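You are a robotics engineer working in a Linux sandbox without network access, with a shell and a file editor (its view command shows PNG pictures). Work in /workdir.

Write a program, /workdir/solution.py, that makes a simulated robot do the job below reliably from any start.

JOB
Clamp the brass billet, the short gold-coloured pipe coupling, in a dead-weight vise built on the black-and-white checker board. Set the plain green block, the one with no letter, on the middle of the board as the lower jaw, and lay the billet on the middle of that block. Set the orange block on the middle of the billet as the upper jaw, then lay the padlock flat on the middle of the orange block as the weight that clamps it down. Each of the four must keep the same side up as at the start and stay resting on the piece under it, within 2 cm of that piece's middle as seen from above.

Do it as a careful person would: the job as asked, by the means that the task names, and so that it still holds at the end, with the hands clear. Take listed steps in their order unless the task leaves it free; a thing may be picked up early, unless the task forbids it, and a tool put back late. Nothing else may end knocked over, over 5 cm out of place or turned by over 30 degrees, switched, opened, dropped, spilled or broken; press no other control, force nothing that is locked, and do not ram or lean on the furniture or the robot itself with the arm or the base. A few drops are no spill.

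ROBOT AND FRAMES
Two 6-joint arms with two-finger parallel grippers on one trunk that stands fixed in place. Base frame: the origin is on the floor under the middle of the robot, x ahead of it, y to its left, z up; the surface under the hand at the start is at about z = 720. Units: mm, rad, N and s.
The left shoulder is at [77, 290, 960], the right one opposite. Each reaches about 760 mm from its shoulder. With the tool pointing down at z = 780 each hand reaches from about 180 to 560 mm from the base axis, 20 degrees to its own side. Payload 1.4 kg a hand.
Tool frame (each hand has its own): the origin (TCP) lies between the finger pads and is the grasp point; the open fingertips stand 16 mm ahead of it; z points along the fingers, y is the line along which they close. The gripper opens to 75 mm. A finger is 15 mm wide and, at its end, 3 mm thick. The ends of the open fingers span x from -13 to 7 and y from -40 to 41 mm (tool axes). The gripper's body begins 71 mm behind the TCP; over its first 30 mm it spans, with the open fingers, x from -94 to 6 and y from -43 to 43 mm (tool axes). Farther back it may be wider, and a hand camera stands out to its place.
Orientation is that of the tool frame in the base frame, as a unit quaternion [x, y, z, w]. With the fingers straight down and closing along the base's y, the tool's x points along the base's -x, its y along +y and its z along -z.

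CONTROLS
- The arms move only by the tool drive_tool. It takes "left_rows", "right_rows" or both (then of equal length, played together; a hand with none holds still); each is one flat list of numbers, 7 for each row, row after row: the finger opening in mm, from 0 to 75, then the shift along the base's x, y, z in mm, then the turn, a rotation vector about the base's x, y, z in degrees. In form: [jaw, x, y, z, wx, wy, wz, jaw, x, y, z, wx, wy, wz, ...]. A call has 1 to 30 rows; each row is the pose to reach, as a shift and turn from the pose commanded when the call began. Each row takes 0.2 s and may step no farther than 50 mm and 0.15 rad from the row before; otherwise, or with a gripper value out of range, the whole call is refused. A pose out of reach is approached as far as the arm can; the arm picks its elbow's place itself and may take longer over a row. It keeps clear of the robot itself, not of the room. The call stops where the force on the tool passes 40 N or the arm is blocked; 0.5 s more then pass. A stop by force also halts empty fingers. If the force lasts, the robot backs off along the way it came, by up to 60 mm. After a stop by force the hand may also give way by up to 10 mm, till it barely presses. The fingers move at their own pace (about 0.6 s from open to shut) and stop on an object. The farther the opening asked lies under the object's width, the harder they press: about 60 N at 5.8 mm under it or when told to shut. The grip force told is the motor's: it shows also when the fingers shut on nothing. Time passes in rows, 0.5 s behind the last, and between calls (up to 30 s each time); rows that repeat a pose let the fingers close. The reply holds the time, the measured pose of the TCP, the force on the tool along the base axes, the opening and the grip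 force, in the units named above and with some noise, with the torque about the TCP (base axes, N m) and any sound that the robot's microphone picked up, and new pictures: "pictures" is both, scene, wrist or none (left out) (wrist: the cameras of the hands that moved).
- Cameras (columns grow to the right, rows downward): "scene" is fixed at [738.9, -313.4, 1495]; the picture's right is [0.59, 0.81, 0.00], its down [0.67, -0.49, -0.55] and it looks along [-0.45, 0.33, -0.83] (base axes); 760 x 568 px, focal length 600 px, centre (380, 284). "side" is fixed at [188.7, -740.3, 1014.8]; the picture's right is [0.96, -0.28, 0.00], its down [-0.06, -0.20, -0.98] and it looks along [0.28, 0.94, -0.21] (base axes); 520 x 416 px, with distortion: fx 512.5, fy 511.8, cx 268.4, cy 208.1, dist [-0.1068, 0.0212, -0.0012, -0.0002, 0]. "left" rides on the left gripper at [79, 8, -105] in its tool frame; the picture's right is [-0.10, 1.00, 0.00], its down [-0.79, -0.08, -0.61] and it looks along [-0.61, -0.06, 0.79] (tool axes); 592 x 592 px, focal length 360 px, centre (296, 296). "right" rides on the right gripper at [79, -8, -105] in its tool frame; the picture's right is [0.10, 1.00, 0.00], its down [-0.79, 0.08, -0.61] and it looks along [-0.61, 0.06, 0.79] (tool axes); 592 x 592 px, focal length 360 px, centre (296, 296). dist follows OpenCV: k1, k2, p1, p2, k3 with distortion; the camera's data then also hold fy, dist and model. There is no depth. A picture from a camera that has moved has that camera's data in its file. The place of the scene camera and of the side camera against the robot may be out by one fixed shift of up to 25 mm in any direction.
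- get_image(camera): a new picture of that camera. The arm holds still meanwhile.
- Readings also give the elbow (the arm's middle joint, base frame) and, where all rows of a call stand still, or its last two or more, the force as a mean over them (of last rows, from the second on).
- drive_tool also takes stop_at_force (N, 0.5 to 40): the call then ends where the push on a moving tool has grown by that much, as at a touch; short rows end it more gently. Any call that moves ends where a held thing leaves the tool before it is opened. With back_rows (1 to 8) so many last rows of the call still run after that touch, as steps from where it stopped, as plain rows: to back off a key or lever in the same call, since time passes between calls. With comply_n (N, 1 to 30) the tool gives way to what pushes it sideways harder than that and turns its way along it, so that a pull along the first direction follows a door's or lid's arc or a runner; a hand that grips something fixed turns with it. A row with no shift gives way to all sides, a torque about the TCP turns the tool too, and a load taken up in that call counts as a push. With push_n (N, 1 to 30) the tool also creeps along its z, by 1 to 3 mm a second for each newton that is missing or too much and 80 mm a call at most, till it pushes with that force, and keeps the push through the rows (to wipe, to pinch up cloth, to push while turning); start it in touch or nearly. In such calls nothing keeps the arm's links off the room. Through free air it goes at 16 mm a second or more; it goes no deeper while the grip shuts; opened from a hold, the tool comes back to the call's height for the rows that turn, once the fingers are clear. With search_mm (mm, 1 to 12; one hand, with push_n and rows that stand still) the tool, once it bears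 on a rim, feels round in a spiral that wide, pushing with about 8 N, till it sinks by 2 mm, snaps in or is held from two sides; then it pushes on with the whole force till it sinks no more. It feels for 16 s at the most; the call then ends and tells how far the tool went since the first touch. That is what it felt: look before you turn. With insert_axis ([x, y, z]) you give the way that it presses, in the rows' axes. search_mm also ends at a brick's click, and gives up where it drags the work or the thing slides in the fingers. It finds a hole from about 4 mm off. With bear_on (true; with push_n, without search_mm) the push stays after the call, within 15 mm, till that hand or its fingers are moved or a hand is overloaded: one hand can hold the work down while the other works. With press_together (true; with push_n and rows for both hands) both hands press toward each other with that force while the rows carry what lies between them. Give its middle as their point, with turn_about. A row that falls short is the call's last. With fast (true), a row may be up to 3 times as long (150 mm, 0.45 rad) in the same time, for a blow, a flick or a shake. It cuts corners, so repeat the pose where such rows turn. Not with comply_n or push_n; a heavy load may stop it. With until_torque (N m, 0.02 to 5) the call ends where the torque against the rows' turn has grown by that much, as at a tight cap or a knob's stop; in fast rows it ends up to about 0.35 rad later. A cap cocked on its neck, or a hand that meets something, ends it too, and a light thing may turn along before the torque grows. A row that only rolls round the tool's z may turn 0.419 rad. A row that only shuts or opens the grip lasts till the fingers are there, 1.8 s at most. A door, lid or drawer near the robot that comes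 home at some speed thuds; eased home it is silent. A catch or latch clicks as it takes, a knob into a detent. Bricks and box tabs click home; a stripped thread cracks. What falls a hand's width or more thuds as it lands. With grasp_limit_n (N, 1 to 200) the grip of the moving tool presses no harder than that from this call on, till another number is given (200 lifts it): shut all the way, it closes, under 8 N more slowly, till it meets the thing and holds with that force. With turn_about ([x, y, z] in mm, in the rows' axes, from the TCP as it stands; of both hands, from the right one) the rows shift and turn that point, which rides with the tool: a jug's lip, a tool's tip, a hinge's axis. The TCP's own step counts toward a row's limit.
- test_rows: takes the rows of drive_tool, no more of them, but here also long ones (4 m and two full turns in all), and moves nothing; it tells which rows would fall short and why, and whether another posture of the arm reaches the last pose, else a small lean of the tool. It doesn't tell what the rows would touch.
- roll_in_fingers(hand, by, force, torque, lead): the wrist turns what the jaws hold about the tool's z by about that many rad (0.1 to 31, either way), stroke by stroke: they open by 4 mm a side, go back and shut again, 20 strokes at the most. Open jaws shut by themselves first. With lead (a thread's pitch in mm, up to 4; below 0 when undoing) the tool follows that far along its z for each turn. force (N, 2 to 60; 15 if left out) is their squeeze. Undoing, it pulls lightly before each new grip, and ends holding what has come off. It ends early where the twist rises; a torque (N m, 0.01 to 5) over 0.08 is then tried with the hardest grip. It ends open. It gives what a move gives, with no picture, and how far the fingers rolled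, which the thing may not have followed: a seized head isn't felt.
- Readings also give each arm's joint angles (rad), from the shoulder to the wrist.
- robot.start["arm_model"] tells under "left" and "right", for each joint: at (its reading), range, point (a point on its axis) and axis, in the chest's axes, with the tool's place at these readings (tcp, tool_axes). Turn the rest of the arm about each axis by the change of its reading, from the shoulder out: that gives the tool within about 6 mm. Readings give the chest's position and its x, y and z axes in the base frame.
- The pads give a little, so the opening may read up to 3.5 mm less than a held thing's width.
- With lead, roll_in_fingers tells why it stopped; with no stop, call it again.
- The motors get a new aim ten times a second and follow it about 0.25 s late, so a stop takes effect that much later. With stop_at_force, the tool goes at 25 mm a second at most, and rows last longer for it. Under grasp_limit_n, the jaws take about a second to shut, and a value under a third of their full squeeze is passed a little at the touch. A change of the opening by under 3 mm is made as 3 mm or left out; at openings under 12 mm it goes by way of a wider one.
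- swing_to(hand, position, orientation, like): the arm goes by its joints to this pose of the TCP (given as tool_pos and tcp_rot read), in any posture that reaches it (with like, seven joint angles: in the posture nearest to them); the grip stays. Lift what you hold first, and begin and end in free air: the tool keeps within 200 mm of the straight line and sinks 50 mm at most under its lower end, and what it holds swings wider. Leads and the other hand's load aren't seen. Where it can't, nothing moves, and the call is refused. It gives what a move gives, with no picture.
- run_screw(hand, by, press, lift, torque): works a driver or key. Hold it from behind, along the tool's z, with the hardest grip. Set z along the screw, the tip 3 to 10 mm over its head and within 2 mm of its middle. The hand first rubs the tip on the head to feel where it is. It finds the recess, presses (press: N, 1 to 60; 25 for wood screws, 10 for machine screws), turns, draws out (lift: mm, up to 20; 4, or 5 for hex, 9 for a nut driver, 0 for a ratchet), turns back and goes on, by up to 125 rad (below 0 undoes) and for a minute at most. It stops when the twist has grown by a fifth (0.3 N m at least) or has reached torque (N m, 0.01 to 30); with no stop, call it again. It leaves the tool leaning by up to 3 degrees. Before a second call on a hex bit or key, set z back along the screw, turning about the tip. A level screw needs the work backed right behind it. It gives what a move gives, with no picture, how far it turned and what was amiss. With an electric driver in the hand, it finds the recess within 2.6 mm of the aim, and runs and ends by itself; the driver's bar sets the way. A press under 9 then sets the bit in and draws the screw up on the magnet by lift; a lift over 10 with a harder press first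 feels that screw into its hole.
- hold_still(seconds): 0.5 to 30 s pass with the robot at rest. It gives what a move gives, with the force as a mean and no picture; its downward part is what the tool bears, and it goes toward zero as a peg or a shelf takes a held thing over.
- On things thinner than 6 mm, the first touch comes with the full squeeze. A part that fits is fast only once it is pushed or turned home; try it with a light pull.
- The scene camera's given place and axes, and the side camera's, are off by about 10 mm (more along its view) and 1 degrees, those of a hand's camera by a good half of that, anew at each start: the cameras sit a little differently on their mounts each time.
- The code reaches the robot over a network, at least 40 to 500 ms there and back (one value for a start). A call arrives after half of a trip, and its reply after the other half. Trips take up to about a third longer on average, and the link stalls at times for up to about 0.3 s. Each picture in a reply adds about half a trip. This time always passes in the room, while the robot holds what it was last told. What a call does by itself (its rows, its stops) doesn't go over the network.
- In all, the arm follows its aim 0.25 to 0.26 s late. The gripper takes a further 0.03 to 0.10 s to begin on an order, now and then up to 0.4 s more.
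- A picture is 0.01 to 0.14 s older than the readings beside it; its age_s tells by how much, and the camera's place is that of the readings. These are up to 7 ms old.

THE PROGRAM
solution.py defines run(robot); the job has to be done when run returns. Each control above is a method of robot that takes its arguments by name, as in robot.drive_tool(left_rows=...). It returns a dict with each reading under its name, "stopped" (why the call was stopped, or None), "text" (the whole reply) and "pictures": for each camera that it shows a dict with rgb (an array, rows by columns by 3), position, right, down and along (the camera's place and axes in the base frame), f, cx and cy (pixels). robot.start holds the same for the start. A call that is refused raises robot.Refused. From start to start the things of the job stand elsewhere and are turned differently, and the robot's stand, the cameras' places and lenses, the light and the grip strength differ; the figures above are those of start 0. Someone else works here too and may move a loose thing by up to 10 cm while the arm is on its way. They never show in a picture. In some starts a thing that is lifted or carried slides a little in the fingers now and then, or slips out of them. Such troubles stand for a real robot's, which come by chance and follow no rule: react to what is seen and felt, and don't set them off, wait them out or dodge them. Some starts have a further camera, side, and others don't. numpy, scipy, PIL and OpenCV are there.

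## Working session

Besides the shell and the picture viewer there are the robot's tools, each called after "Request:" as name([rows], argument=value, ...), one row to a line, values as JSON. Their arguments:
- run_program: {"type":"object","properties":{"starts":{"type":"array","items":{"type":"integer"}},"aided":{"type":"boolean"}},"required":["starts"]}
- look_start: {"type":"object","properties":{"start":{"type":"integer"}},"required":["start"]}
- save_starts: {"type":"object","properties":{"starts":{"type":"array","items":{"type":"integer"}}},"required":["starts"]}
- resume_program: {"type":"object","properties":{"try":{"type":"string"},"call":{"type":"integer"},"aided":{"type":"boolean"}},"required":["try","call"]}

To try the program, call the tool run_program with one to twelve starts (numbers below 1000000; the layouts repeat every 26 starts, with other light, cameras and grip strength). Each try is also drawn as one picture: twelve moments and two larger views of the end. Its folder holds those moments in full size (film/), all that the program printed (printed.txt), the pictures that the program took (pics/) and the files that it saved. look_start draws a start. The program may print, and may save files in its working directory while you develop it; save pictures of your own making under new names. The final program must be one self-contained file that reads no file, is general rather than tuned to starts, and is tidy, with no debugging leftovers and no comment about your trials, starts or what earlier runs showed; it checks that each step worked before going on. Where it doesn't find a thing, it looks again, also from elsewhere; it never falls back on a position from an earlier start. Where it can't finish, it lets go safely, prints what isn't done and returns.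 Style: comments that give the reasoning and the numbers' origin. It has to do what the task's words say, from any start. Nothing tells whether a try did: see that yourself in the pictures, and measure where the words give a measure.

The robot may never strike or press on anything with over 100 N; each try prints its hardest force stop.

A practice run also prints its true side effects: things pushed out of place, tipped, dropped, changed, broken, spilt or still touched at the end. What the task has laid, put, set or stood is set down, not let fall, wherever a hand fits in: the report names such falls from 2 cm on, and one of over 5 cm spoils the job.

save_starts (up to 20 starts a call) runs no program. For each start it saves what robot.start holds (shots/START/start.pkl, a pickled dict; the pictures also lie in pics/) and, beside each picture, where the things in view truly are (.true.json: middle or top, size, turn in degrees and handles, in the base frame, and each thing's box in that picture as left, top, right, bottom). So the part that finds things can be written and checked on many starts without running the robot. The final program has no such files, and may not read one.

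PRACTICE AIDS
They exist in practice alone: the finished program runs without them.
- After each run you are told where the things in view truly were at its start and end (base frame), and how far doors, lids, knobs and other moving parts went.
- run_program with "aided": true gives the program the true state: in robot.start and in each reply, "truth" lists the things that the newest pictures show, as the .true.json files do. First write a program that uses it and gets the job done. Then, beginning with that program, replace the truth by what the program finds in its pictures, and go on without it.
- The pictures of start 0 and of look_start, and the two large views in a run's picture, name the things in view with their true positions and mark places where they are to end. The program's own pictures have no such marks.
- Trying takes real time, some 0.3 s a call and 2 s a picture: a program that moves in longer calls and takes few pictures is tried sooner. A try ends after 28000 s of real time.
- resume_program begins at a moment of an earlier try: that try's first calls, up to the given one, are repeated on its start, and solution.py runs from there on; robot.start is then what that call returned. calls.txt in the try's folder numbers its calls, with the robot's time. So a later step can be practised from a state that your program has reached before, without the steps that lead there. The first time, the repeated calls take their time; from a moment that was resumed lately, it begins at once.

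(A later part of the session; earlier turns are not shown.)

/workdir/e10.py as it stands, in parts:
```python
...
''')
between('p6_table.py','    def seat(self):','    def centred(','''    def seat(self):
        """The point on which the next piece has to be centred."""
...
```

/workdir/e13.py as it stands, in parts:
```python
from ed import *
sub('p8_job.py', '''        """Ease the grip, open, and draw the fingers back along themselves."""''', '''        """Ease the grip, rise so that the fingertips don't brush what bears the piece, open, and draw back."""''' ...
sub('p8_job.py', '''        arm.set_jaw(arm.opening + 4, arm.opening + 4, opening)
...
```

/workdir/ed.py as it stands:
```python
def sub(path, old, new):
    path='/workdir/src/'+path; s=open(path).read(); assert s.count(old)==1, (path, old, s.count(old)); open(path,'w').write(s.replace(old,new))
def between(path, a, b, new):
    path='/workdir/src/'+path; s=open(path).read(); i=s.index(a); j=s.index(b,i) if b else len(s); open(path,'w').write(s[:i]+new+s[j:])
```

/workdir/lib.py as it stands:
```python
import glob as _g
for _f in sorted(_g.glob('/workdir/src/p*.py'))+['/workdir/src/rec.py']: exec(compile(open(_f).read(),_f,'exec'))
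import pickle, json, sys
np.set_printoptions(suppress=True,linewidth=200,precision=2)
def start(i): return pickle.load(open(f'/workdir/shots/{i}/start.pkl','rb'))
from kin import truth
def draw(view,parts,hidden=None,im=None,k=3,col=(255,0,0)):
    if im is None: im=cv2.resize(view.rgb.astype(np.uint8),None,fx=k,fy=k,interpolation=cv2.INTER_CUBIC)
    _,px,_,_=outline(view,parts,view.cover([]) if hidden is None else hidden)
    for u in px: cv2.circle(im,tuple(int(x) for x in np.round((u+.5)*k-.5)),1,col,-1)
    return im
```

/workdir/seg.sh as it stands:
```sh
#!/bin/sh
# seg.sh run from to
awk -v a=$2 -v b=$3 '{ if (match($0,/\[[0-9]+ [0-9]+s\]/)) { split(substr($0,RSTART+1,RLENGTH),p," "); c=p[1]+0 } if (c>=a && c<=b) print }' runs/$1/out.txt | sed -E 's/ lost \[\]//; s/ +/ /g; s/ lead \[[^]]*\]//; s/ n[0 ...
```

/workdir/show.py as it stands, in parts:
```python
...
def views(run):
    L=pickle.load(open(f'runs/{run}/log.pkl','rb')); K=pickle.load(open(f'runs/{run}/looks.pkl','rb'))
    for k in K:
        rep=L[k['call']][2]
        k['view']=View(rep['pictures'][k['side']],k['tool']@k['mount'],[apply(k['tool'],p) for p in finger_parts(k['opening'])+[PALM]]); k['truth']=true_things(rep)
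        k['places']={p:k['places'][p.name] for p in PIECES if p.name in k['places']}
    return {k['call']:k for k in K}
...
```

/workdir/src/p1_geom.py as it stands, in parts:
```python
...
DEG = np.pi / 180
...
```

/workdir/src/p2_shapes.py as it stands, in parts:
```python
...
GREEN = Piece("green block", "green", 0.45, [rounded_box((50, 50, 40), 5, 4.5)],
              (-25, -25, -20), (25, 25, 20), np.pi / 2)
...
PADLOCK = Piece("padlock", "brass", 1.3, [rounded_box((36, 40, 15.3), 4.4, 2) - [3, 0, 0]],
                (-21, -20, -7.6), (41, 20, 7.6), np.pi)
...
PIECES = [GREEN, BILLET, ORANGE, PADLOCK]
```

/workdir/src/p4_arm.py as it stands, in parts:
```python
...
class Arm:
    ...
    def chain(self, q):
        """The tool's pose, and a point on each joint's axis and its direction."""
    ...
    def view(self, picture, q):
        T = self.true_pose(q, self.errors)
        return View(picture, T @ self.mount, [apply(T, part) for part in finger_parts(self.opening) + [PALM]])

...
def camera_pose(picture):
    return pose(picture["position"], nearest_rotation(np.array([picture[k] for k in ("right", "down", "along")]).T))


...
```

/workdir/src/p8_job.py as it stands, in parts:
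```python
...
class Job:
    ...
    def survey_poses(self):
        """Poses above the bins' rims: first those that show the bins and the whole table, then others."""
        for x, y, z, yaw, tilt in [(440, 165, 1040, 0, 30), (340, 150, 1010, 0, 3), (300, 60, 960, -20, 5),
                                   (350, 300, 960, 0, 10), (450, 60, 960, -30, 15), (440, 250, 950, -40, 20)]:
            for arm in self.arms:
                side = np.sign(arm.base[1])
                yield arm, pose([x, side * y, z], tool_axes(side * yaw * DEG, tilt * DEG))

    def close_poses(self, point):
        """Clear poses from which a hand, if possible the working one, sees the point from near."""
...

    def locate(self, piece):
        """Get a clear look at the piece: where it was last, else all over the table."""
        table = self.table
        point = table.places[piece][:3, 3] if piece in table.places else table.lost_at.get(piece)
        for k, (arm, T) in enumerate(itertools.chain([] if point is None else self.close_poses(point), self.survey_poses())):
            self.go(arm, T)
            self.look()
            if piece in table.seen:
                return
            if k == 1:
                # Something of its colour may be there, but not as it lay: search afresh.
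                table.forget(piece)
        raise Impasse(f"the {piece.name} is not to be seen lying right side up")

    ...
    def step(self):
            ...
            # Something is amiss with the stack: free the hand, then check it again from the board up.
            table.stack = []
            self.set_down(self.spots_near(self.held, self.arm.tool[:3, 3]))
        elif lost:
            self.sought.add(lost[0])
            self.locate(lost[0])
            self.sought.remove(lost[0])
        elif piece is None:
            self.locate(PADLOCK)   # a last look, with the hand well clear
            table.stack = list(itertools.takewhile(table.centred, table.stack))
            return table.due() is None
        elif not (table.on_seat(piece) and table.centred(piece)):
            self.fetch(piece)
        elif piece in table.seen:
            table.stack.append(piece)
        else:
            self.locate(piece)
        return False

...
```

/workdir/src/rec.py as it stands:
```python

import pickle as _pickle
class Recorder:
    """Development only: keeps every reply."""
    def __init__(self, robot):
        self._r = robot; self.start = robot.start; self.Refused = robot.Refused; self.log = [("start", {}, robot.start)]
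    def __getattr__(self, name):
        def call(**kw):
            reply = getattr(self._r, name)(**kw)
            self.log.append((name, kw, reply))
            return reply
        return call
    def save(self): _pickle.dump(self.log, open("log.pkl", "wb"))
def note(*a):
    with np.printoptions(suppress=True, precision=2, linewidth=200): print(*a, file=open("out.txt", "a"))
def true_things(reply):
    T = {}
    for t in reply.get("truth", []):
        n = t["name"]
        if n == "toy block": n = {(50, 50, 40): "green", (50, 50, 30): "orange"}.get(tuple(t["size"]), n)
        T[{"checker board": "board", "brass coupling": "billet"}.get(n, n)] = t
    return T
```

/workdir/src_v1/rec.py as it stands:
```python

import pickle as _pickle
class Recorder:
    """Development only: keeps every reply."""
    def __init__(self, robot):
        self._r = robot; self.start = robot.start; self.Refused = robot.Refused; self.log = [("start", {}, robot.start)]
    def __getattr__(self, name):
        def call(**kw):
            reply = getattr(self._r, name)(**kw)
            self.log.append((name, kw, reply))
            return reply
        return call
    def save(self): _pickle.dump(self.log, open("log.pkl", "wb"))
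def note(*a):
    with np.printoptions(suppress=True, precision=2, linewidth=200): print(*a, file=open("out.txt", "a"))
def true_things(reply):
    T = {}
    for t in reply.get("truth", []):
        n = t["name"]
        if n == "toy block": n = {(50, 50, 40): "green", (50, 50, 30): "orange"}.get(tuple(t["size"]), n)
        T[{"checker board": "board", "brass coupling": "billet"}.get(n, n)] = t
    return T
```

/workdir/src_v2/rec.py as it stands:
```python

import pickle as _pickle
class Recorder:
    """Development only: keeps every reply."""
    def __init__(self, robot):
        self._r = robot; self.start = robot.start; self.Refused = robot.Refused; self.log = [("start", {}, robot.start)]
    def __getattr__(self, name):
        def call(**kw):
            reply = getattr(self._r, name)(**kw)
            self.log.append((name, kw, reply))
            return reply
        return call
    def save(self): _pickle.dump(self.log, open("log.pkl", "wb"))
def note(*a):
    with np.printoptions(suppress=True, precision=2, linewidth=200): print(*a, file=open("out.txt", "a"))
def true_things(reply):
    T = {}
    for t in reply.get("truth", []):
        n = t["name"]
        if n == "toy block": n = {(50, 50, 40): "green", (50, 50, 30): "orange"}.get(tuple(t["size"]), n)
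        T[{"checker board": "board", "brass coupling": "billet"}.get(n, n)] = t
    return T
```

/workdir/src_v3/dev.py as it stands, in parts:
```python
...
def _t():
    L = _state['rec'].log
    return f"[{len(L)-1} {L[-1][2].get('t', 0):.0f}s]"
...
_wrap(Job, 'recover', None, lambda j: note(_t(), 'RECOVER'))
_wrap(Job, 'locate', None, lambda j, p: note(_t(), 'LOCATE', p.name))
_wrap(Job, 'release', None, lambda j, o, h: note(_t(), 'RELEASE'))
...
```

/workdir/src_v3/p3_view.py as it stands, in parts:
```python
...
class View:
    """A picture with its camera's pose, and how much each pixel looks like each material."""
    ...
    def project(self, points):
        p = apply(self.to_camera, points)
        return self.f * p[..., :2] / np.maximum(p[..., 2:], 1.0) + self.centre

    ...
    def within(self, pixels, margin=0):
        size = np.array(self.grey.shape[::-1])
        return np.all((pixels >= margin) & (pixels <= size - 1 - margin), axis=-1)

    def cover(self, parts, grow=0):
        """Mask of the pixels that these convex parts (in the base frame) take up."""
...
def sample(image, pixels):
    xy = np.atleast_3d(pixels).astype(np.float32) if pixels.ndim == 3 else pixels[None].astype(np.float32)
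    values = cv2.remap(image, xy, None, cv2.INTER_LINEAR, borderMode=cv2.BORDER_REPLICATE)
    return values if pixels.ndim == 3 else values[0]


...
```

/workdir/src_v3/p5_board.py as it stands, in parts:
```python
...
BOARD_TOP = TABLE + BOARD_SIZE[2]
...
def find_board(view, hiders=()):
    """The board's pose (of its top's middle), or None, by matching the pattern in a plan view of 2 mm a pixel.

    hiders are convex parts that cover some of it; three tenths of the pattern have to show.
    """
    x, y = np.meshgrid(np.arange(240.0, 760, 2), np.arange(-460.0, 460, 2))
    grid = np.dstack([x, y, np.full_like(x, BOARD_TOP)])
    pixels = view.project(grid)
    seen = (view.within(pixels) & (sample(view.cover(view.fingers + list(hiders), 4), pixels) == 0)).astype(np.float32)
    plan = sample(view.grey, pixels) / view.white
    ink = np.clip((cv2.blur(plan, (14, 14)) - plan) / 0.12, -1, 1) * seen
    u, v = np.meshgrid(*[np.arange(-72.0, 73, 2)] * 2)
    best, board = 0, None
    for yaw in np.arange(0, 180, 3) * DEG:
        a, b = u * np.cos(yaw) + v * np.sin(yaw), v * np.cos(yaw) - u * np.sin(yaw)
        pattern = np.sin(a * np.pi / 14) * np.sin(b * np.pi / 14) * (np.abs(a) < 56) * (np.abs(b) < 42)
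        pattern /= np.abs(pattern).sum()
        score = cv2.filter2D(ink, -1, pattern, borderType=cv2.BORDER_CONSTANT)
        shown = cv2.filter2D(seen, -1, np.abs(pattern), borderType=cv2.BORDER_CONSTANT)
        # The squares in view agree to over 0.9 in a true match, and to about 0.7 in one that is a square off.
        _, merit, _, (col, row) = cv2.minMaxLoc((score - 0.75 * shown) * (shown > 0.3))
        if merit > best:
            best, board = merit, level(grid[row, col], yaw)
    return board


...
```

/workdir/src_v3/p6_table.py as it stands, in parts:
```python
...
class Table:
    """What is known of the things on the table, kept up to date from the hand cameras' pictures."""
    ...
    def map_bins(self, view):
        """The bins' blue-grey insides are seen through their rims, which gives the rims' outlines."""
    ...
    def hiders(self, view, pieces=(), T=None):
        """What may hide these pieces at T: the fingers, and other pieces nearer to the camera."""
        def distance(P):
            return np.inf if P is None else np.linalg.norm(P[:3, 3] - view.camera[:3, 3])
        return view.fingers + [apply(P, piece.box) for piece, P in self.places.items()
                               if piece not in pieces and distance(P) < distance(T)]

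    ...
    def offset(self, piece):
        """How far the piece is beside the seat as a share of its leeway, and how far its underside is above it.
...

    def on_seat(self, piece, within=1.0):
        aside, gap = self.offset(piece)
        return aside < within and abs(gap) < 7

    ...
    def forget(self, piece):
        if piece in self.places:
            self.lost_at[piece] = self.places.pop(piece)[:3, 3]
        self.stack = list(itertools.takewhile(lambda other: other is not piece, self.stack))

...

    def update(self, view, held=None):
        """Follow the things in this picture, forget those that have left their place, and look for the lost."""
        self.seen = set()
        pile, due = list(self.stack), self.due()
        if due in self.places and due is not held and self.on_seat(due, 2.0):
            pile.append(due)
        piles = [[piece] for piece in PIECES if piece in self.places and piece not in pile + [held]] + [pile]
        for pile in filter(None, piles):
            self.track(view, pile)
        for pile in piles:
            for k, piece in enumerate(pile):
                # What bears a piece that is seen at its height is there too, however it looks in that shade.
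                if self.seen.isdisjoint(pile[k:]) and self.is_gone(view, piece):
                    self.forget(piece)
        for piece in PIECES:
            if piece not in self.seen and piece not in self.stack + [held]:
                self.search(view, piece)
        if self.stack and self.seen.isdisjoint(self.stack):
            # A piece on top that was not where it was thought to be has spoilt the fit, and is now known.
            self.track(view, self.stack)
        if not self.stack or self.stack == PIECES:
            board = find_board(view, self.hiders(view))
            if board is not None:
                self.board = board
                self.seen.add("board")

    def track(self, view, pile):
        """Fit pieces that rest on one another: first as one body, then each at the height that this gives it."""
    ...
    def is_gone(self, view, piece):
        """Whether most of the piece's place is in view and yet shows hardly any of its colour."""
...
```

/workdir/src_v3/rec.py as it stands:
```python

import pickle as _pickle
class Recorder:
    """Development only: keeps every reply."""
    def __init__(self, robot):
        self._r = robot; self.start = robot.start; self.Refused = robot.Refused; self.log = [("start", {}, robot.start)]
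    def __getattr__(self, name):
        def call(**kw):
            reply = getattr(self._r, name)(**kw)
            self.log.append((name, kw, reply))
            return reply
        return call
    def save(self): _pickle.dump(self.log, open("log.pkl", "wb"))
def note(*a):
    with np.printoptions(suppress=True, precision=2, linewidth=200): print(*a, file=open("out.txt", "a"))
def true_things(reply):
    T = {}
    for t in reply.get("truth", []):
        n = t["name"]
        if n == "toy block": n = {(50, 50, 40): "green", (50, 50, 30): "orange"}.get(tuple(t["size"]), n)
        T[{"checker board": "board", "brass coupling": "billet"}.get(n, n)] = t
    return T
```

```bash
cd /workdir && ./seg.sh 018_start70 112 170 210
```

```text
 [112 255s] follow to [ 349.1 -196.8 808.7] miss [-1.8 -0.6 -2.1 -0.2 0.3 -0.1] F [-1.0, -1.1, 1.9]
[114 258s] look tool [ 347.3 -197.6 806.8] open 75.0 seen ['padlock'] stack 3
 [115 261s] follow to [ 372.5 -197.8 761.9] miss [-0.6 -0.1 0.1 0.1 0.1 -0.1] F [-2.1, -0.1, 1.9]
[116 261s] look tool [ 372. -197.8 760.8] open 75.0 seen ['padlock'] stack 3
 [117 264s] follow to [ 383. -196.3 738.9] miss [-0.1 0.1 0.1 0.1 0.2 -0.3] F [-2.2, 0.6, 2.1]
[118 264s] look tool [ 383. -196.2 739. ] open 75.0 seen ['padlock'] stack 3
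 [120 269s] follow to [ 382.5 -195.7 754.1] miss [ 0.4 0.3 0.5 0.1 -0. 0. ] F [-0.4, -0.2, -4.2]
[121 270s] look tool [ 383.1 -195.4 754.7] open 39.3 seen [] stack 3
 held padlock in hand [-0.2 0. 14.2] pose [389.3 -195.2 741.9 0.9 -0.1 -0.2] fit (1.0, 1.0, 1) TRUE [[404.0, -203.0, 742.0], 0]
[121 270s] PUT padlock
[122 272s] TROUBLE the arm was stopped | stopped in row 6 (right hand): the held thing left the tool; the commanded pose is now the measured one
[122 272s] RECOVER
 [125 278s] follow to [ 403. -172.7 855.7] miss [-1.2 -0.2 -1.5 -0.2 0.1 0.2] F [3.3, 0.7, -1.3]
[127 280s] look tool [ 401.7 -172.9 853.9] open 75.0 seen ['green', 'billet', 'orange', 'padlock'] stack 3
[127 280s] TAKE padlock heading 12 tilt 25 short 0 open 75.0 [409.5 -181.3 725.3 12.2 -0.1 -0.1]
 [128 284s] follow to [ 372.6 -189.3 806.4] miss [-2.2 -0.1 -1.4 -0.3 0.1 -0. ] F [-1.9, 0.7, 2.2]
[130 286s] look tool [ 370.4 -188.2 805.4] open 75.0 seen ['green', 'orange', 'padlock'] stack 3
 [131 289s] follow to [ 392.1 -182.6 762.2] miss [-0.2 0.4 0.3 -0.1 -0.3 0.2] F [-3.4, -0.3, 1.9]
[132 290s] look tool [ 392. -182.3 762.5] open 75.0 seen ['green', 'padlock'] stack 3
 [133 292s] follow to [ 402.8 -181.6 739.3] miss [ 0.7 0.1 0.8 0. -0.2 0.4] F [-3.0, -0.7, 2.4]
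[134 293s] look tool [ 403.6 -181.5 740.2] open 75.0 seen ['green', 'padlock'] stack 3
 [136 298s] follow to [ 403.3 -180.8 755. ] miss [ 0.1 0.3 -0.1 0.2 0. -0.1] F [-0.1, 1.3, -3.9]
[137 299s] look tool [ 403.4 -180.4 755. ] open 39.3 seen [] stack 3
 held padlock in hand [ 1. 0.1 15. ] pose [408.8 -179.1 741.0 12.5 -0.0 -0.2] fit (0.93, 0.93, 1) TRUE [[424.0, -186.0, 742.0], 0]
[137 299s] PUT padlock
[138 302s] TROUBLE the arm was stopped | stopped in row 8 (right hand): the held thing left the tool; the commanded pose is now the measured one
[138 302s] RECOVER
 [141 308s] follow to [ 445.4 -147.6 903.5] miss [-0.1 -0.5 -0.6 0.1 0.1 -0.1] F [3.0, 0.9, -1.2]
[143 310s] look tool [ 445.3 -148.2 902.5] open 75.0 seen ['green', 'billet', 'orange'] lost ['padlock'] stack 3
[143 310s] LOCATE padlock
 [144 313s] follow to [ 429.1 -145.9 856.7] miss [ 0.3 0.1 0.6 -0. -0.1 -0.4] F [0.0, -0.9, 2.1]
[145 314s] look tool [ 429.4 -145.8 857.3] open 75.0 seen ['green', 'billet', 'orange', 'padlock'] stack 3
[145 314s] TAKE padlock heading 45 tilt 25 short 0 open 75.0 [436.9 -164.4 726.1 44.5 -0.0 -0.1]
 [146 318s] follow to [ 410. -190.9 807.3] miss [-0.9 -0. -1.3 -0.1 0.1 -0.5] F [0.2, 0.1, 0.9]
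[148 320s] look tool [ 409.2 -190.1 806.3] open 75.0 seen ['green', 'orange', 'padlock'] stack 3
 [149 323s] follow to [ 424.8 -175.2 762.1] miss [ 0.9 0.4 1.3 0. 0. -0.1] F [-5.0, -1.5, 2.6]
[150 324s] look tool [ 425.9 -174.7 763.4] open 75.0 seen ['green', 'padlock'] stack 3
 [151 326s] follow to [ 432.8 -169. 739.2] miss [1. 0.2 0.5 0. 0.1 0.2] F [-2.1, -1.1, 2.6]
[152 327s] look tool [ 433.8 -168.9 739.6] open 75.0 seen ['green', 'padlock'] stack 3
 [154 331s] follow to [ 433.9 -168.7 754.9] miss [-0.2 0.3 -0.8 -0.1 -0. -0.1] F [0.1, 0.5, -3.5]
[155 332s] look tool [ 433.8 -168.4 754.1] open 39.3 seen [] stack 3
 held padlock in hand [ 1.6 0. 14. ] pose [436.9 -165.2 740.7 45.1 0.0 -0.0] fit (1.0, 1.0, 1) TRUE [[450.0, -166.0, 741.0], 0]
[155 332s] PUT padlock
 [156 337s] follow to [ 549.7 -104.6 866.5] miss [-0.4 -0.3 1.2 0. -0. 0.2] F [-6.5, -3.5, -1.5]
[157 338s] look tool [ 549.4 -104.9 867.7] open 39.3 seen ['green', 'orange'] stack 3
 held padlock in hand [ 1.6 0.1 14. ] pose [553.7 -103.6 854.4 15.2 -0.1 0.1] fit (0.99, 0.99, 1) TRUE [[570.0, -112.0, 854.0], 0]
 offset [ 0.2 1.6 19.3] share 0.17 lean 0.1 board False true [ 9. 4. 42.] yaw -76.0 
 [158 340s] follow to [ 549.2 -106.5 853.2] miss [ 0.8 -0.4 -0. -0.2 0. -0. ] F [1.4, 1.8, -0.7]
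[159 341s] look tool [ 550. -107.1 853.1] open 39.3 seen ['green', 'billet', 'orange'] stack 3
 held padlock in hand [ 1.6 0.2 14. ] pose [554.3 -105.8 839.8 14.9 -0.0 0.2] fit (1.0, 1.0, 1) TRUE [[570.0, -115.0, 839.0], 0]
 offset [ 0.8 -1.2 5. ] share 0.13 lean 0.2 board False true [ 9. 1. 27.] yaw -77.0 
 [160 343s] follow to [ 550. -107.1 847.1] miss [ 0.4 -0.4 1.1 0.2 -0.2 -0.1] F [0.7, 0.8, 0.8]
[161 344s] look tool [ 550.5 -107.4 848.2] open 39.3 seen ['green', 'billet', 'orange'] stack 3
 held padlock in hand [ 1.5 0.2 13.9] pose [554.7 -106.1 835.0 14.8 -0.2 0.0] fit (0.96, 0.96, 1) TRUE [[571.0, -116.0, 834.0], 0]
 offset [ 1.4 -1.6 0.3] share 0.22 lean 0.2 board False true [ 9. 0. 22.] yaw -77.0 
[161 344s] RELEASE
 [163 347s] follow to [ 550.2 -106.5 854.3] miss [-0.8 -1. -1.2 -0.1 0.4 -0.2] F [-0.9, 0.9, -2.4]
 [165 351s] follow to [ 519. -114.2 920.5] miss [-0.6 -0.8 -3.6 -0. 0.7 -0. ] F [8.0, 2.4, 0.1]
[166 352s] look tool [ 518.3 -115. 916.8] open 75.0 seen ['green', 'orange', 'padlock'] stack 3
 offset [ 1.7 -1.7 0. ] share 0.26 lean 0.1 board False true [ 9. 0. 23.] yaw -77.0 
[166 352s] LOCATE padlock
 [167 355s] follow to [ 511.6 -112.8 964.1] miss [ 0.7 1. 0.5 0.2 -0.3 0.1] F [1.4, 1.3, -1.7]
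[168 356s] look tool [ 512.3 -111.9 964.6] open 75.0 seen ['green', 'orange', 'padlock'] stack 4
 [169 362s] follow to [ 240. -374.9 960. ] miss [-2.1 0. 1.3 0.1 -0.3 0.1] F [1.9, 1.1, -0.7]
cpu 45.982596802
```

```bash
cd /workdir && cat show.py | head -60; python3 - <<'EOF'
import pickle,numpy as np,glob,re
np.set_printoptions(suppress=True,precision=1,linewidth=200)
for d in sorted(glob.glob('/workdir/runs/01[5678]_*')):
    K=pickle.load(open(d+'/looks.pkl','rb'))
    s=''
    for k in K:
        if k['stack']==4 or (k['stack']==0 and k['call']>100):
            g=k['places'].get('green block')
            s+=f" | {k['call']} {'B' if 'board' in k['seen'] else '-'} {(g[:2,3]-k['board'][:2,3]) if g is not None else None}"
    print(d[-11:],s[:200])
EOF
```

```text
from lib import *
def views(run):
    L=pickle.load(open(f'runs/{run}/log.pkl','rb')); K=pickle.load(open(f'runs/{run}/looks.pkl','rb'))
    for k in K:
        rep=L[k['call']][2]
        k['view']=View(rep['pictures'][k['side']],k['tool']@k['mount'],[apply(k['tool'],p) for p in finger_parts(k['opening'])+[PALM]]); k['truth']=true_things(rep)
        k['places']={p:k['places'][p.name] for p in PIECES if p.name in k['places']}
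    return {k['call']:k for k in K}
def tile(k,z=1,crop=None):
    v=k['view']; im=cv2.resize(v.rgb.astype(np.uint8),None,fx=z,fy=z,interpolation=cv2.INTER_CUBIC); W=Table(); W.places=k['places']
    for p,T in k['places'].items():
        _,px,_,_=outline(v,p.at(T),v.cover(W.hiders(v,[p],T),3))
        for u in px: cv2.circle(im,tuple(int(x) for x in np.round((u+.5)*z-.5)),0 if z<2 else 1,(255,0,255) if p.name in k['seen'] or p.name==k['held'] else (0,0,255),-1)
    if crop: im=im[crop[1]*z:crop[3]*z,crop[0]*z:crop[2]*z].copy()
    cv2.putText(im,str(k['call']),(5,22),0,0.8,(255,0,0),2); return im
if __name__=='__main__':
    V=views(sys.argv[1]); ims=[tile(V[int(c)],2,(130,0,460,400)) for c in sys.argv[2:]]
    while len(ims)%3 and len(ims)>3: ims.append(0*ims[0])
    cv2.imwrite('viz/a.png',np.vstack([np.hstack(ims[i:i+3]) for i in range(0,len(ims),3)])[:,:,::-1])
015_start26  | 129 - [-3.1  0.1]
015_start28  | 125 - [ 3. -0.]
015_start30  | 119 B [2.5 0. ]
015_start32  | 128 - [ 1. -4.]
015_start33  | 129 - [-3.4  4.8]
015_start34  | 146 - [-2.3 -1.4] | 171 B [-0.6 -1.3]
015_start36  | 118 B [-4.2 -1.4]
015_start39  | 129 - [3. 1.]
015_start46  | 136 B [-3.8 -2.4]
015_start49  | 115 B [-1.8 -0.8]
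016_start37  | 120 - [ 1.7 -3.5]
016_start41  | 133 B [ 2.6 -2.8]
016_start42  | 148 - [ 0.1 -6. ]
016_start44  | 125 - [-1.3 -1.5]
016_start47  | 127 B [ 0.4 -1. ]
016_start50  | 125 - [2.6 0.1]
016_start51  | 125 - [-0.2 -0.6]
016_start52  | 127 - [-2.4 -0.7]
016_start53  | 159 - [-1.7 -3.2]
016_start54  | 145 - [ 3.7 -2.8]
016_start55  | 128 - [ 1.  -0.9]
016_start56  | 123 B [-1.8 -3.1]
017_start51  | 131 - [-1.3 -1.3] | 133 - [ 0.9 -3.8] | 139 - [-1.3 -0.9]
017_start57  | 130 - [-5.3 -1.5]
017_start58  | 129 - [-2.4 -0.7]
017_start59  | 122 - [0.7 3. ]
017_start60  | 126 B [-2.6 -2.2]
017_start61  | 115 B [-1.5 -1.8]
017_start62  | 122 B [-4.9 -1.7]
017_start63  | 132 - [-1.2 -1.6]
017_start64  | 122 - [-1.4  3.9]
017_start65  | 130 - [ 1.3 -1.5]
017_start66  | 131 - [5.5 2.2]
017_start67  | 122 B [-2.2  2.1]
018_start51  | 136 - [-0.  -1.9]
018_start68  | 136 - [ 4.2 -1.7]
018_start69  | 133 - [ 2.  -1.5]
018_start70  | 168 - [4.6 1.4]
018_start71  | 131 - [ 2.  -0.9]
018_start72  | 127 B [-4.7  0.8]
018_start73  | 166 B [-4.8 -1.8]
018_start74  | 140 - [-3.1  0.3]
018_start75  | 150 B [2.  0.3] | 178 B [2.3 2.3]
018_start76  | 131 B [24.5 -0.3] | 134 B [-3.7 -3.8] | 136 - [-4.5 -3. ] | 138 - [-4.8 -2.6] | 141 - [-3.9 -2.4] | 156 - [-3.9 -2.4] | 158 B [-2.9 -4.5]
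018_start77  | 138 B [-5.2  0.5]
018_start78  | 137 - [-2.8 -2.6]
```

```bash
cd /workdir && cat lib.py | head -20; cat > m5.py <<'EOF'
from show import *
import glob
def cands(view, hiders=()):
    x, y = np.meshgrid(np.arange(240.0, 760, 2), np.arange(-460.0, 460, 2))
    grid = np.dstack([x, y, np.full_like(x, BOARD_TOP)])
    pixels = view.project(grid)
    seen = (view.within(pixels) & (sample(view.cover(view.fingers + list(hiders), 4), pixels) == 0)).astype(np.float32)
    plan = sample(view.grey, pixels) / view.white
    ink = np.clip((cv2.blur(plan, (14, 14)) - plan) / 0.12, -1, 1) * seen
    u, v = np.meshgrid(*[np.arange(-72.0, 73, 2)] * 2)
    M=[];Sh=[]
    for yaw in np.arange(0, 180, 3) * DEG:
        a, b = u * np.cos(yaw) + v * np.sin(yaw), v * np.cos(yaw) - u * np.sin(yaw)
        pattern = np.sin(a * np.pi / 14) * np.sin(b * np.pi / 14) * (np.abs(a) < 56) * (np.abs(b) < 42)
        pattern /= np.abs(pattern).sum()
        score = cv2.filter2D(ink, -1, pattern, borderType=cv2.BORDER_CONSTANT)
        shown = cv2.filter2D(seen, -1, np.abs(pattern), borderType=cv2.BORDER_CONSTANT)
        M.append((score - 0.75 * shown) * (shown > 0.3)); Sh.append(shown)
    M=np.array(M); m=M.max(0); k=np.unravel_index(m.argmax(),m.shape)
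    far=np.hypot(x-x[k],y-y[k])>9
    return grid[k],m[k],m[far].max(),Sh[M[:,k[0],k[1]].argmax()][k]
out=[]
for d in sorted(sum((glob.glob(f'runs/{p}*') for p in sys.argv[1:]),[])):
    V=views(d[5:])
    for c,k in V.items():
        if k['stack']==4 or (k['stack']==0 and k['held']=='green block' and np.linalg.norm(k['places'][GREEN][:2,3]-k['board'][:2,3])<40) or (k['stack']==0 and k['held'] is None and GREEN in k['places'] and np.linalg.norm(k['places'][GREEN][:2,3]-k['board'][:2,3])<40):
            W=Table(); W.places=k['places']
            p,m1,m2,sh=cands(k['view'],W.hiders(k['view']))
            tr=k['truth']
            if m1>0 and 'green' in tr and 'board' in tr:
                err=(p[:2]-k['places'][GREEN][:2,3])-(np.array(tr['board']['centre'])-tr['green']['centre'])[:2]
                out.append((d[5:],c,k['stack'],k['held'] is not None,m1,m2,sh,err))
    del V
pickle.dump(out,open('boardm.pkl','wb'))
for o in sorted(out,key=lambda o:o[4]-o[5])[:45]: print(o[0],o[1],o[2],o[3],f'{o[4]:.3f} {o[5]:.3f} margin {o[4]-o[5]:.3f} shown {o[6]:.2f}',o[7].round(1))
print(len(out),'bad',[(o[0],o[1],o[7].round(1)) for o in out if np.linalg.norm(o[7])>9])
print('put margins',np.percentile([o[4]-o[5] for o in out if o[3]],[0,5,25,50,100]))
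EOF
time python3 m5.py 016_ 017_ 018_; python3 show.py 018_start76 131 160 162
```

```text
import glob as _g
for _f in sorted(_g.glob('/workdir/src/p*.py'))+['/workdir/src/rec.py']: exec(compile(open(_f).read(),_f,'exec'))
import pickle, json, sys
np.set_printoptions(suppress=True,linewidth=200,precision=2)
def start(i): return pickle.load(open(f'/workdir/shots/{i}/start.pkl','rb'))
from kin import truth
def draw(view,parts,hidden=None,im=None,k=3,col=(255,0,0)):
    if im is None: im=cv2.resize(view.rgb.astype(np.uint8),None,fx=k,fy=k,interpolation=cv2.INTER_CUBIC)
    _,px,_,_=outline(view,parts,view.cover([]) if hidden is None else hidden)
    for u in px: cv2.circle(im,tuple(int(x) for x in np.round((u+.5)*k-.5)),1,col,-1)
    return im
018_start76 131 4 False 0.007 -0.000 margin 0.007 shown 0.30 [-28.5  -0.7]
018_start76 134 0 False 0.076 0.038 margin 0.037 shown 0.32 [-0.3  2.8]
017_start62 51 0 True 0.111 0.071 margin 0.040 shown 0.56 [-7.2 -2.7]
016_start47 51 0 True 0.120 0.077 margin 0.043 shown 0.55 [-1.9 -2.6]
017_start62 122 4 False 0.089 0.045 margin 0.044 shown 0.38 [-3.1 -1.3]
017_start65 51 0 True 0.108 0.060 margin 0.048 shown 0.44 [-2.4  2.6]
017_start62 49 0 True 0.126 0.077 margin 0.050 shown 0.54 [-5.  -0.6]
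016_start47 127 4 False 0.080 0.029 margin 0.050 shown 0.37 [-2.4 -3. ]
018_start75 49 0 True 0.129 0.078 margin 0.051 shown 0.56 [-4.8 -3.5]
018_start78 51 0 True 0.160 0.108 margin 0.052 shown 0.72 [3.6 0.1]
018_start74 51 0 True 0.125 0.072 margin 0.053 shown 0.55 [-2.9  2.4]
016_start56 49 0 True 0.140 0.087 margin 0.053 shown 0.62 [-1.5 -2.9]
016_start41 133 4 False 0.054 -0.000 margin 0.054 shown 0.30 [-4.6  1.8]
016_start52 51 0 True 0.121 0.066 margin 0.054 shown 0.54 [0.9 1. ]
018_start78 53 0 True 0.126 0.070 margin 0.056 shown 0.54 [3.3 0.1]
016_start52 49 0 True 0.149 0.091 margin 0.058 shown 0.64 [1.  1.3]
018_start72 51 0 True 0.097 0.038 margin 0.059 shown 0.44 [-3.5 -0.9]
018_start76 49 0 True 0.117 0.055 margin 0.062 shown 0.57 [-2.2  3.6]
016_start47 53 0 True 0.118 0.056 margin 0.062 shown 0.51 [-1.6 -3.1]
017_start59 52 0 True 0.124 0.060 margin 0.064 shown 0.55 [ 0.3 -3. ]
016_start52 53 0 True 0.112 0.047 margin 0.065 shown 0.51 [1.7 0.7]
017_start59 50 0 True 0.149 0.083 margin 0.066 shown 0.65 [-0.6 -2.7]
018_start73 166 4 False 0.082 0.016 margin 0.066 shown 0.37 [-1.2 -2.2]
018_start72 49 0 True 0.112 0.046 margin 0.067 shown 0.52 [-5.2  0.1]
017_start65 53 0 True 0.097 0.030 margin 0.067 shown 0.40 [-1.9  2. ]
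016_start42 70 0 False 0.068 0.000 margin 0.068 shown 0.30 [ 0.  -4.1]
018_start77 138 4 False 0.068 -0.000 margin 0.068 shown 0.31 [-0.8 -2.5]
017_start61 49 0 True 0.111 0.043 margin 0.068 shown 0.51 [-4.9 -4. ]
017_start60 126 4 False 0.068 -0.000 margin 0.068 shown 0.34 [-0.4 -1.8]
018_start75 150 0 False 0.070 -0.000 margin 0.070 shown 0.31 [-3.  -0.3]
018_start75 178 4 False 0.078 0.007 margin 0.070 shown 0.35 [-3.3 -2.3]
018_start73 49 0 True 0.140 0.069 margin 0.071 shown 0.59 [-2.8 -3.4]
017_start65 55 0 True 0.092 0.019 margin 0.072 shown 0.39 [-1.8  2.1]
016_start44 57 0 True 0.074 -0.000 margin 0.074 shown 0.34 [-3.   2.8]
016_start56 123 4 False 0.075 -0.000 margin 0.075 shown 0.33 [-1.2 -1.9]
017_start59 57 0 True 0.112 0.037 margin 0.075 shown 0.48 [-0.2 -2.1]
017_start61 115 4 False 0.078 0.003 margin 0.075 shown 0.35 [-4.5 -2.2]
017_start61 51 0 True 0.101 0.025 margin 0.076 shown 0.44 [-4.7 -3.9]
016_start44 55 0 True 0.077 0.000 margin 0.077 shown 0.36 [-1.9  2.8]
016_start54 69 0 True 0.078 0.000 margin 0.078 shown 0.34 [ 1.1 -1.8]
018_start72 127 4 False 0.078 -0.000 margin 0.078 shown 0.35 [-1.3  0.2]
017_start67 122 4 False 0.085 0.006 margin 0.079 shown 0.34 [-4.8 -2.1]
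018_start70 57 0 True 0.079 -0.000 margin 0.079 shown 0.37 [0.5 2.2]
018_start76 55 0 True 0.079 0.000 margin 0.079 shown 0.35 [-1.9  1.7]
018_start78 49 0 True 0.151 0.071 margin 0.080 shown 0.67 [3.  0.2]
196 bad [('018_start76', 131, array([-28.5,  -0.7]))]
put margins [0.04 0.05 0.08 0.1  0.13]
real	2m4.697s
user	2m2.322s
sys	0m2.549s
```

View /workdir/viz/a.png

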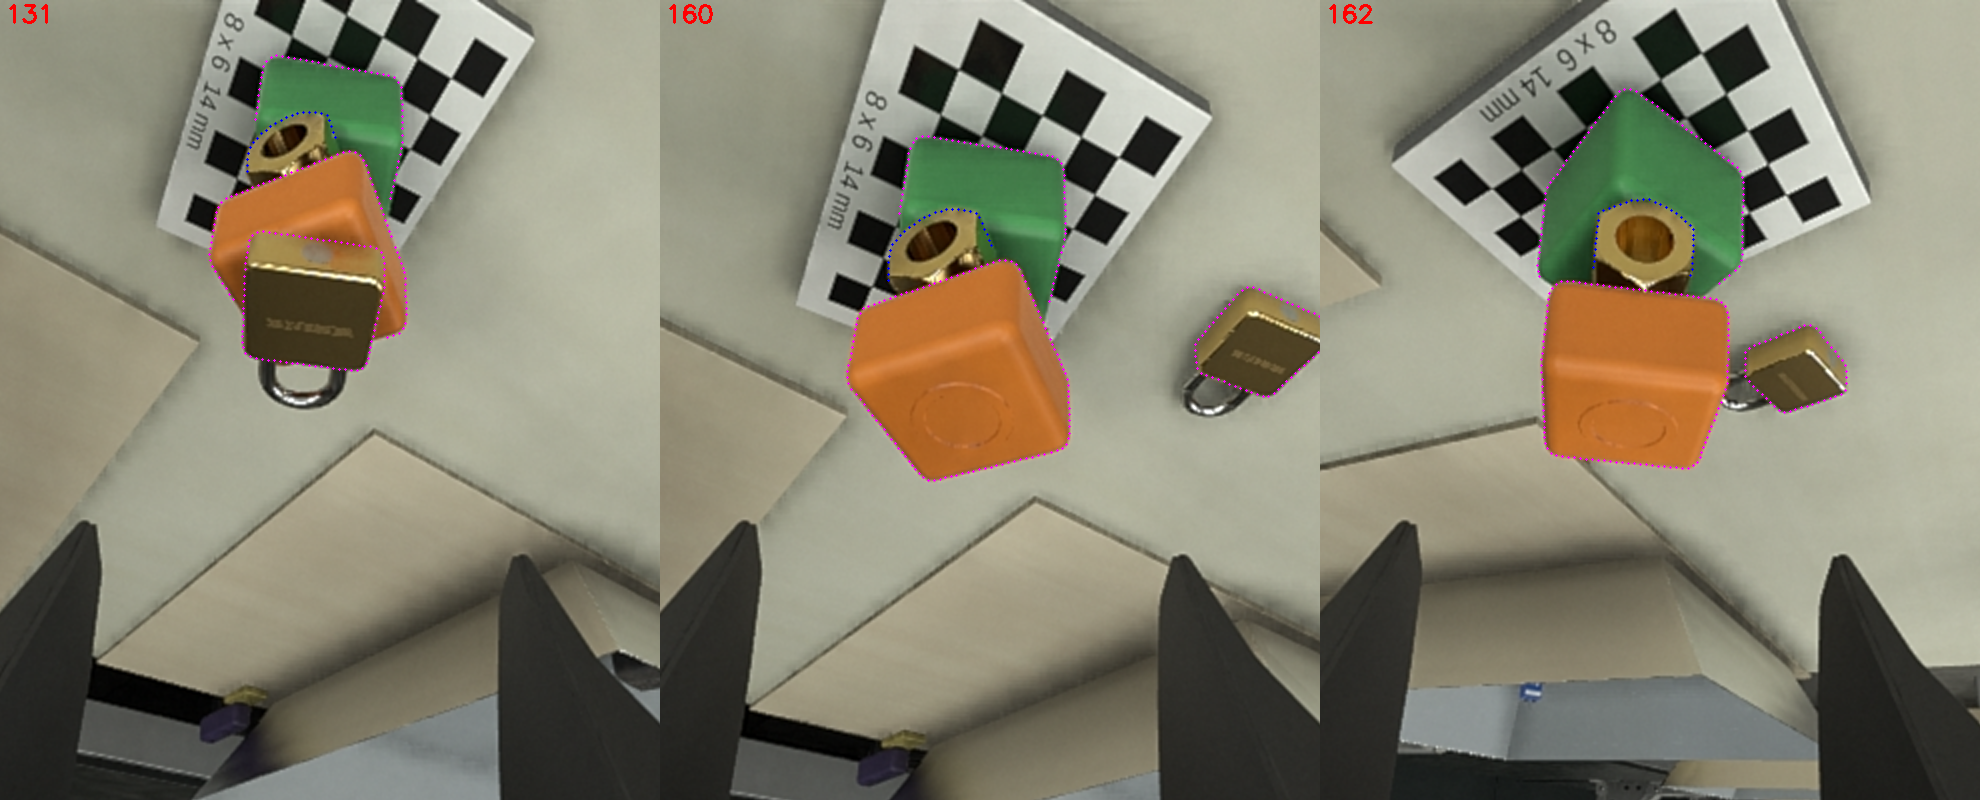

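```bash
cd /workdir && cat > e14.py <<'EOF'
from ed import *
sub('p5_board.py', "hiders are convex parts that cover some of it; three tenths of the pattern have to show.", "hiders are convex parts that cover some of it.")
sub('p5_board.py', "    best, board = 0, None\n", "    best, board = 0.05, None   # the merit of a true match with a quarter of the pattern in view\n")
sub('p5_board.py', "cv2.minMaxLoc((score - 0.75 * shown) * (shown > 0.3))", "cv2.minMaxLoc(score - 0.75 * shown)")
between('p6_table.py', '    def update(self', '        for piece in PIECES:\n            if piece not in self.seen', '''    def piles(self, held):
        """The pieces in groups that rest on one another, each from the bottom up."""
        def bears(under, piece):
            step = self.places[piece][:3, 3] - self.places[under][:3, 3]
            return np.linalg.norm(step[:2]) < 25 and abs(step[2] - (under.height + piece.height) / 2) < 8

        piles = []
        for piece in sorted(self.places.keys() - {held}, key=lambda piece: self.places[piece][2, 3]):
            pile = next((pile for pile in piles if bears(pile[-1], piece)), None)
            if pile:
                pile.append(piece)
            else:
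                piles.append([piece])
        return piles

    def update(self, view, held=None):
        """Follow the things in this picture, forget those that have left their place, and look for the lost."""
        self.seen = set()
        piles = self.piles(held)
        for pile in piles:
            self.track(view, pile)
        for pile in piles:
            for k, piece in enumerate(pile):
                if not self.seen.isdisjoint(pile[k:]):
                    self.seen.add(piece)   # what bears a piece that is seen at its height is there too, hidden or not
                elif self.is_gone(view, piece):
                    self.forget(piece)
''')
sub('p6_table.py', '''    def on_seat(self, piece, within=1.0):
        aside, gap = self.offset(piece)
        return aside < within and abs(gap) < 7''', '''    def on_seat(self, piece):
        aside, gap = self.offset(piece)
        return aside < 1 and abs(gap) < 7''')
sub('p8_job.py', '''    def locate(self, piece):
        """Get a clear look at the piece: where it was last, else all over the table."""''', '''    def locate(self, piece, skip=0):
        """Get a clear look at the piece: where it was last, else all over the table. skip leaves out the first poses."""''')
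sub('p8_job.py', '''        for k, (arm, T) in enumerate(itertools.chain([] if point is None else self.close_poses(point), self.survey_poses())):
''', '''        poses = itertools.chain([] if point is None else self.close_poses(point), self.survey_poses())
        for k, (arm, T) in enumerate(itertools.islice(poses, skip, None)):
''')
sub('p8_job.py', '''            self.locate(PADLOCK)   # a last look, with the hand well clear
''', '''            self.locate(PADLOCK)   # a last look, with the hand well clear
            if not all(map(table.centred, table.stack)):
                self.locate(PADLOCK, skip=1)   # nothing is taken down again on the word of one picture
''')
sub('dev.py', "lambda j, p: note(_t(), 'LOCATE', p.name)", "lambda j, p, skip=0: note(_t(), 'LOCATE', p.name, skip or '')")
EOF
python3 e14.py && ./build.sh && grep -n "on_seat" src/*.py replay.py; cat replay.py; cat > m6.py <<'EOF'
from lib import *
import glob,os
for d in sorted(glob.glob('runs/01[678]_*')):
    L=pickle.load(open(d+'/log.pkl','rb')); r=L[1][2]; p=r['pictures']['scene']
    b=find_board(View(p,camera_pose(p))); t=true_things(L[0][2])
    print(d[5:], None if b is None else (b[:2,3]-t['board']['centre'][:2]).round(), end='; ')
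EOF
python3 m6.py
```

```text
src/p6_table.py:113:    def on_seat(self, piece):
src/p8_job.py:320:        elif not (table.on_seat(piece) and table.centred(piece)):
"""Replays the looks of recorded runs through the present perception code."""
from show import *
import types,time
P_={p.name:p for p in PIECES}
def replay(run,verbose=False):
    V=views(run); cs=sorted(V); job=Job.__new__(Job); job.table=W=Table(); W.board=V[cs[0]]['board']; job.held=None; prev=None; errs=[]
    for n,c in enumerate(cs):
        k=V[c]; v=k['view']; held=P_.get(k['held']); job.arm=types.SimpleNamespace(tool=k['tool'],opening=k['opening'],grip_force=50)
        W.stack=list(itertools.takewhile(lambda p:p in W.places,PIECES[:k['stack']]))
        if held and not job.held:
            T=W.places[held]; tl=prev['tool']; tilt=np.arccos(-tl[2,2]); goal=Grip(held,heading_of(tl),tilt,0).tool_at(T)
            job.in_hand=inv(goal)@level(T[:3,3],yaw_of(T)); job.in_hand[[0,2],3]=apply(inv(tl),T[:3,3])[[0,2]]
        if job.held and not held:
            T=prev['tool']@job.in_hand; W.places[job.held]=level([T[0,3],T[1,3],(W.seat()[2] if T[2,3]>745 else 720)+job.held.height/2],yaw_of(T))
        job.held=held; msg=''
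        try:
            if held: job.find_in_hand(v)
        except Trouble as t: msg=str(t)
        W.update(v,held)
        if n in (0,2): W.map_bins(v)
        p=W.due(); tr=k['truth']
        if p in W.places and np.linalg.norm(W.offset(p))<40:
            b=PIECES[len(W.stack)-1] if W.stack else None; bn=b.name.split()[0] if b else 'board'; pn=p.name.split()[0]
            if pn in tr and bn in tr:
                est=apply(W.places[p],p.box.mean(0))-(W.places[b][:3,3] if b else W.board[:3,3]-5*UP)
                e=est-(np.array(tr[pn]['centre'])-tr[bn]['centre']); errs.append((pn,bool(held),e))
                if verbose or (np.linalg.norm(e)>3.5 and p is not GREEN) or np.linalg.norm(e)>7: msg+=f' {pn} err {e.round(1)} {job.in_hand[:3,3].round(1) if held else ""} seen {[getattr(s,"name",s)[:3] for s in W.seen]}'
        lost=set(k['seen'])-{getattr(s,'name',s) for s in W.seen}
        if lost: msg+=f' no longer seen {lost}'
        for q in W.seen:
            if q!='board' and q.name.split()[0] in tr and np.linalg.norm(W.places[q][:3,3]-tr[q.name.split()[0]]['centre'])>32: msg+=f' FALSE {q.name}'
        if msg: print(run,c,msg)
        prev=k
    return errs
if __name__=='__main__':
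    import glob
    runs=sorted(r.split('/')[1] for p in sys.argv[1:] if p!='-v' for r in glob.glob(f'runs/{p}'))
    E=sum((replay(r,'-v' in sys.argv) for r in runs),[])
    for n in ('green','billet','orange','padlock'):
        for h in (True,False):
            A=np.array([e for m,hh,e in E if m==n and hh==h])
            if len(A): print(n,h,len(A),'mean',A.mean(0),'sd',A.std(0),'max',np.abs(A).max(0))Traceback (most recent call last):
  File "/workdir/m6.py", line 4, in <module>
    L=pickle.load(open(d+'/log.pkl','rb')); r=L[1][2]; p=r['pictures']['scene']
                                                         ~~~~~~~~~~~~~^^^^^^^^^
KeyError: 'scene'
```

```bash
cd /workdir && sed -i "s/r=L\[1\]\[2\]; /r=next(x[2] for x in L if x[0]=='get_image'); /" m6.py && python3 m6.py; echo; cat > rp2.py <<'EOF'
"""One-step replay: from each recorded state, run the present Table.update on the next look and compare."""
from show import *
import glob
P_={p.name:p for p in PIECES}
for d in sorted(sum((glob.glob(f'runs/{p}*') for p in sys.argv[1:]),[])):
    V=views(d[5:]); cs=sorted(V); W=Table(); W.board=V[cs[0]]['board']
    W.map_bins(V[cs[0]]['view']); W.map_bins(V[cs[2]]['view'])
    for a,b in zip(cs[3:],cs[4:]):
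        A,B=V[a],V[b]; held=P_.get(B['held'])
        if A['held']!=B['held']: continue
        W.places=dict(A['places']); W.board=A['board']; W.stack=PIECES[:B['stack']] if all(p in W.places for p in PIECES[:B['stack']]) else []
        if held: W.places[held]=B['places'][held]
        W.update(B['view'],held)
        seen={getattr(s,'name',s) for s in W.seen}; msg=''
        if set(B['seen'])-seen: msg+=f" no longer {set(B['seen'])-seen}"
        new=seen-set(B['seen'])
        if new-{'billet','green block'}: msg+=f" newly {new}"
        for p in PIECES:
            if (p in W.places)!=(p in B['places']): msg+=f' {p.name} known {p in W.places}'
            elif p in W.places and np.linalg.norm(W.places[p][:3,3]-B['places'][p][:3,3])>2: msg+=f' {p.name} differs {(W.places[p][:3,3]-B["places"][p][:3,3]).round(1)}'
        if np.linalg.norm(W.board[:2,3]-B['board'][:2,3])>3: msg+=f' board differs {(W.board[:2,3]-B["board"][:2,3])}'
        if msg: print(d[5:],b,B['stack'],msg)
    del V
EOF
time python3 rp2.py 018_start7[0356] 017_start51 016_start53 2>&1 | head -70
```

```text
016_start37 [-9. 26.]; 016_start41 [21. 31.]; 016_start42 [16.  0.]; 016_start44 [-2. 20.]; 016_start47 None; 016_start50 [-41.  19.]; 016_start51 [24. -4.]; 016_start52 [ 3. 33.]; 016_start53 [-17.   6.]; 016_start54 [ -1. -23.]; 016_start55 [-3. -6.]; 016_start56 [ 4. -3.]; 017_start51 [24. -4.]; 017_start57 [-40. -26.]; 017_start58 [-16. -15.]; 017_start59 [0. 7.]; 017_start60 [-17. -28.]; 017_start61 [ -3. -30.]; 017_start62 [ 22. -17.]; 017_start63 [-21. -36.]; 017_start64 [-10. -23.]; 017_start65 [-25.  20.]; 017_start66 [ 0. 36.]; 017_start67 [-23.  -3.]; 018_start51 [24. -4.]; 018_start68 [-36. -14.]; 018_start69 [  6. -32.]; 018_start70 [-14.  -2.]; 018_start71 [ 6. 12.]; 018_start72 [-18.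  13.]; 018_start73 [14.  6.]; 018_start74 [ -3. -17.]; 018_start75 [  1. -20.]; 018_start76 [-17.  15.]; 018_start77 [-8. 14.]; 018_start78 [27. 13.]; 
016_start53 159 4  newly {'board', 'green block', 'billet'}
017_start51 135 3  padlock known True
018_start75 40 0  newly {'board'}
018_start76 131 4  board differs [28.  4.]
018_start76 136 0  newly {'board', 'billet'}
018_start76 138 0  newly {'board', 'billet'}
018_start76 164 1  billet known True
018_start76 210 1  green block differs [ 0.3 -2.4 -2.9]
018_start76 259 1  green block differs [-1.3  1.3  1.7]
real	0m48.835s
user	0m48.075s
sys	0m1.027s
```

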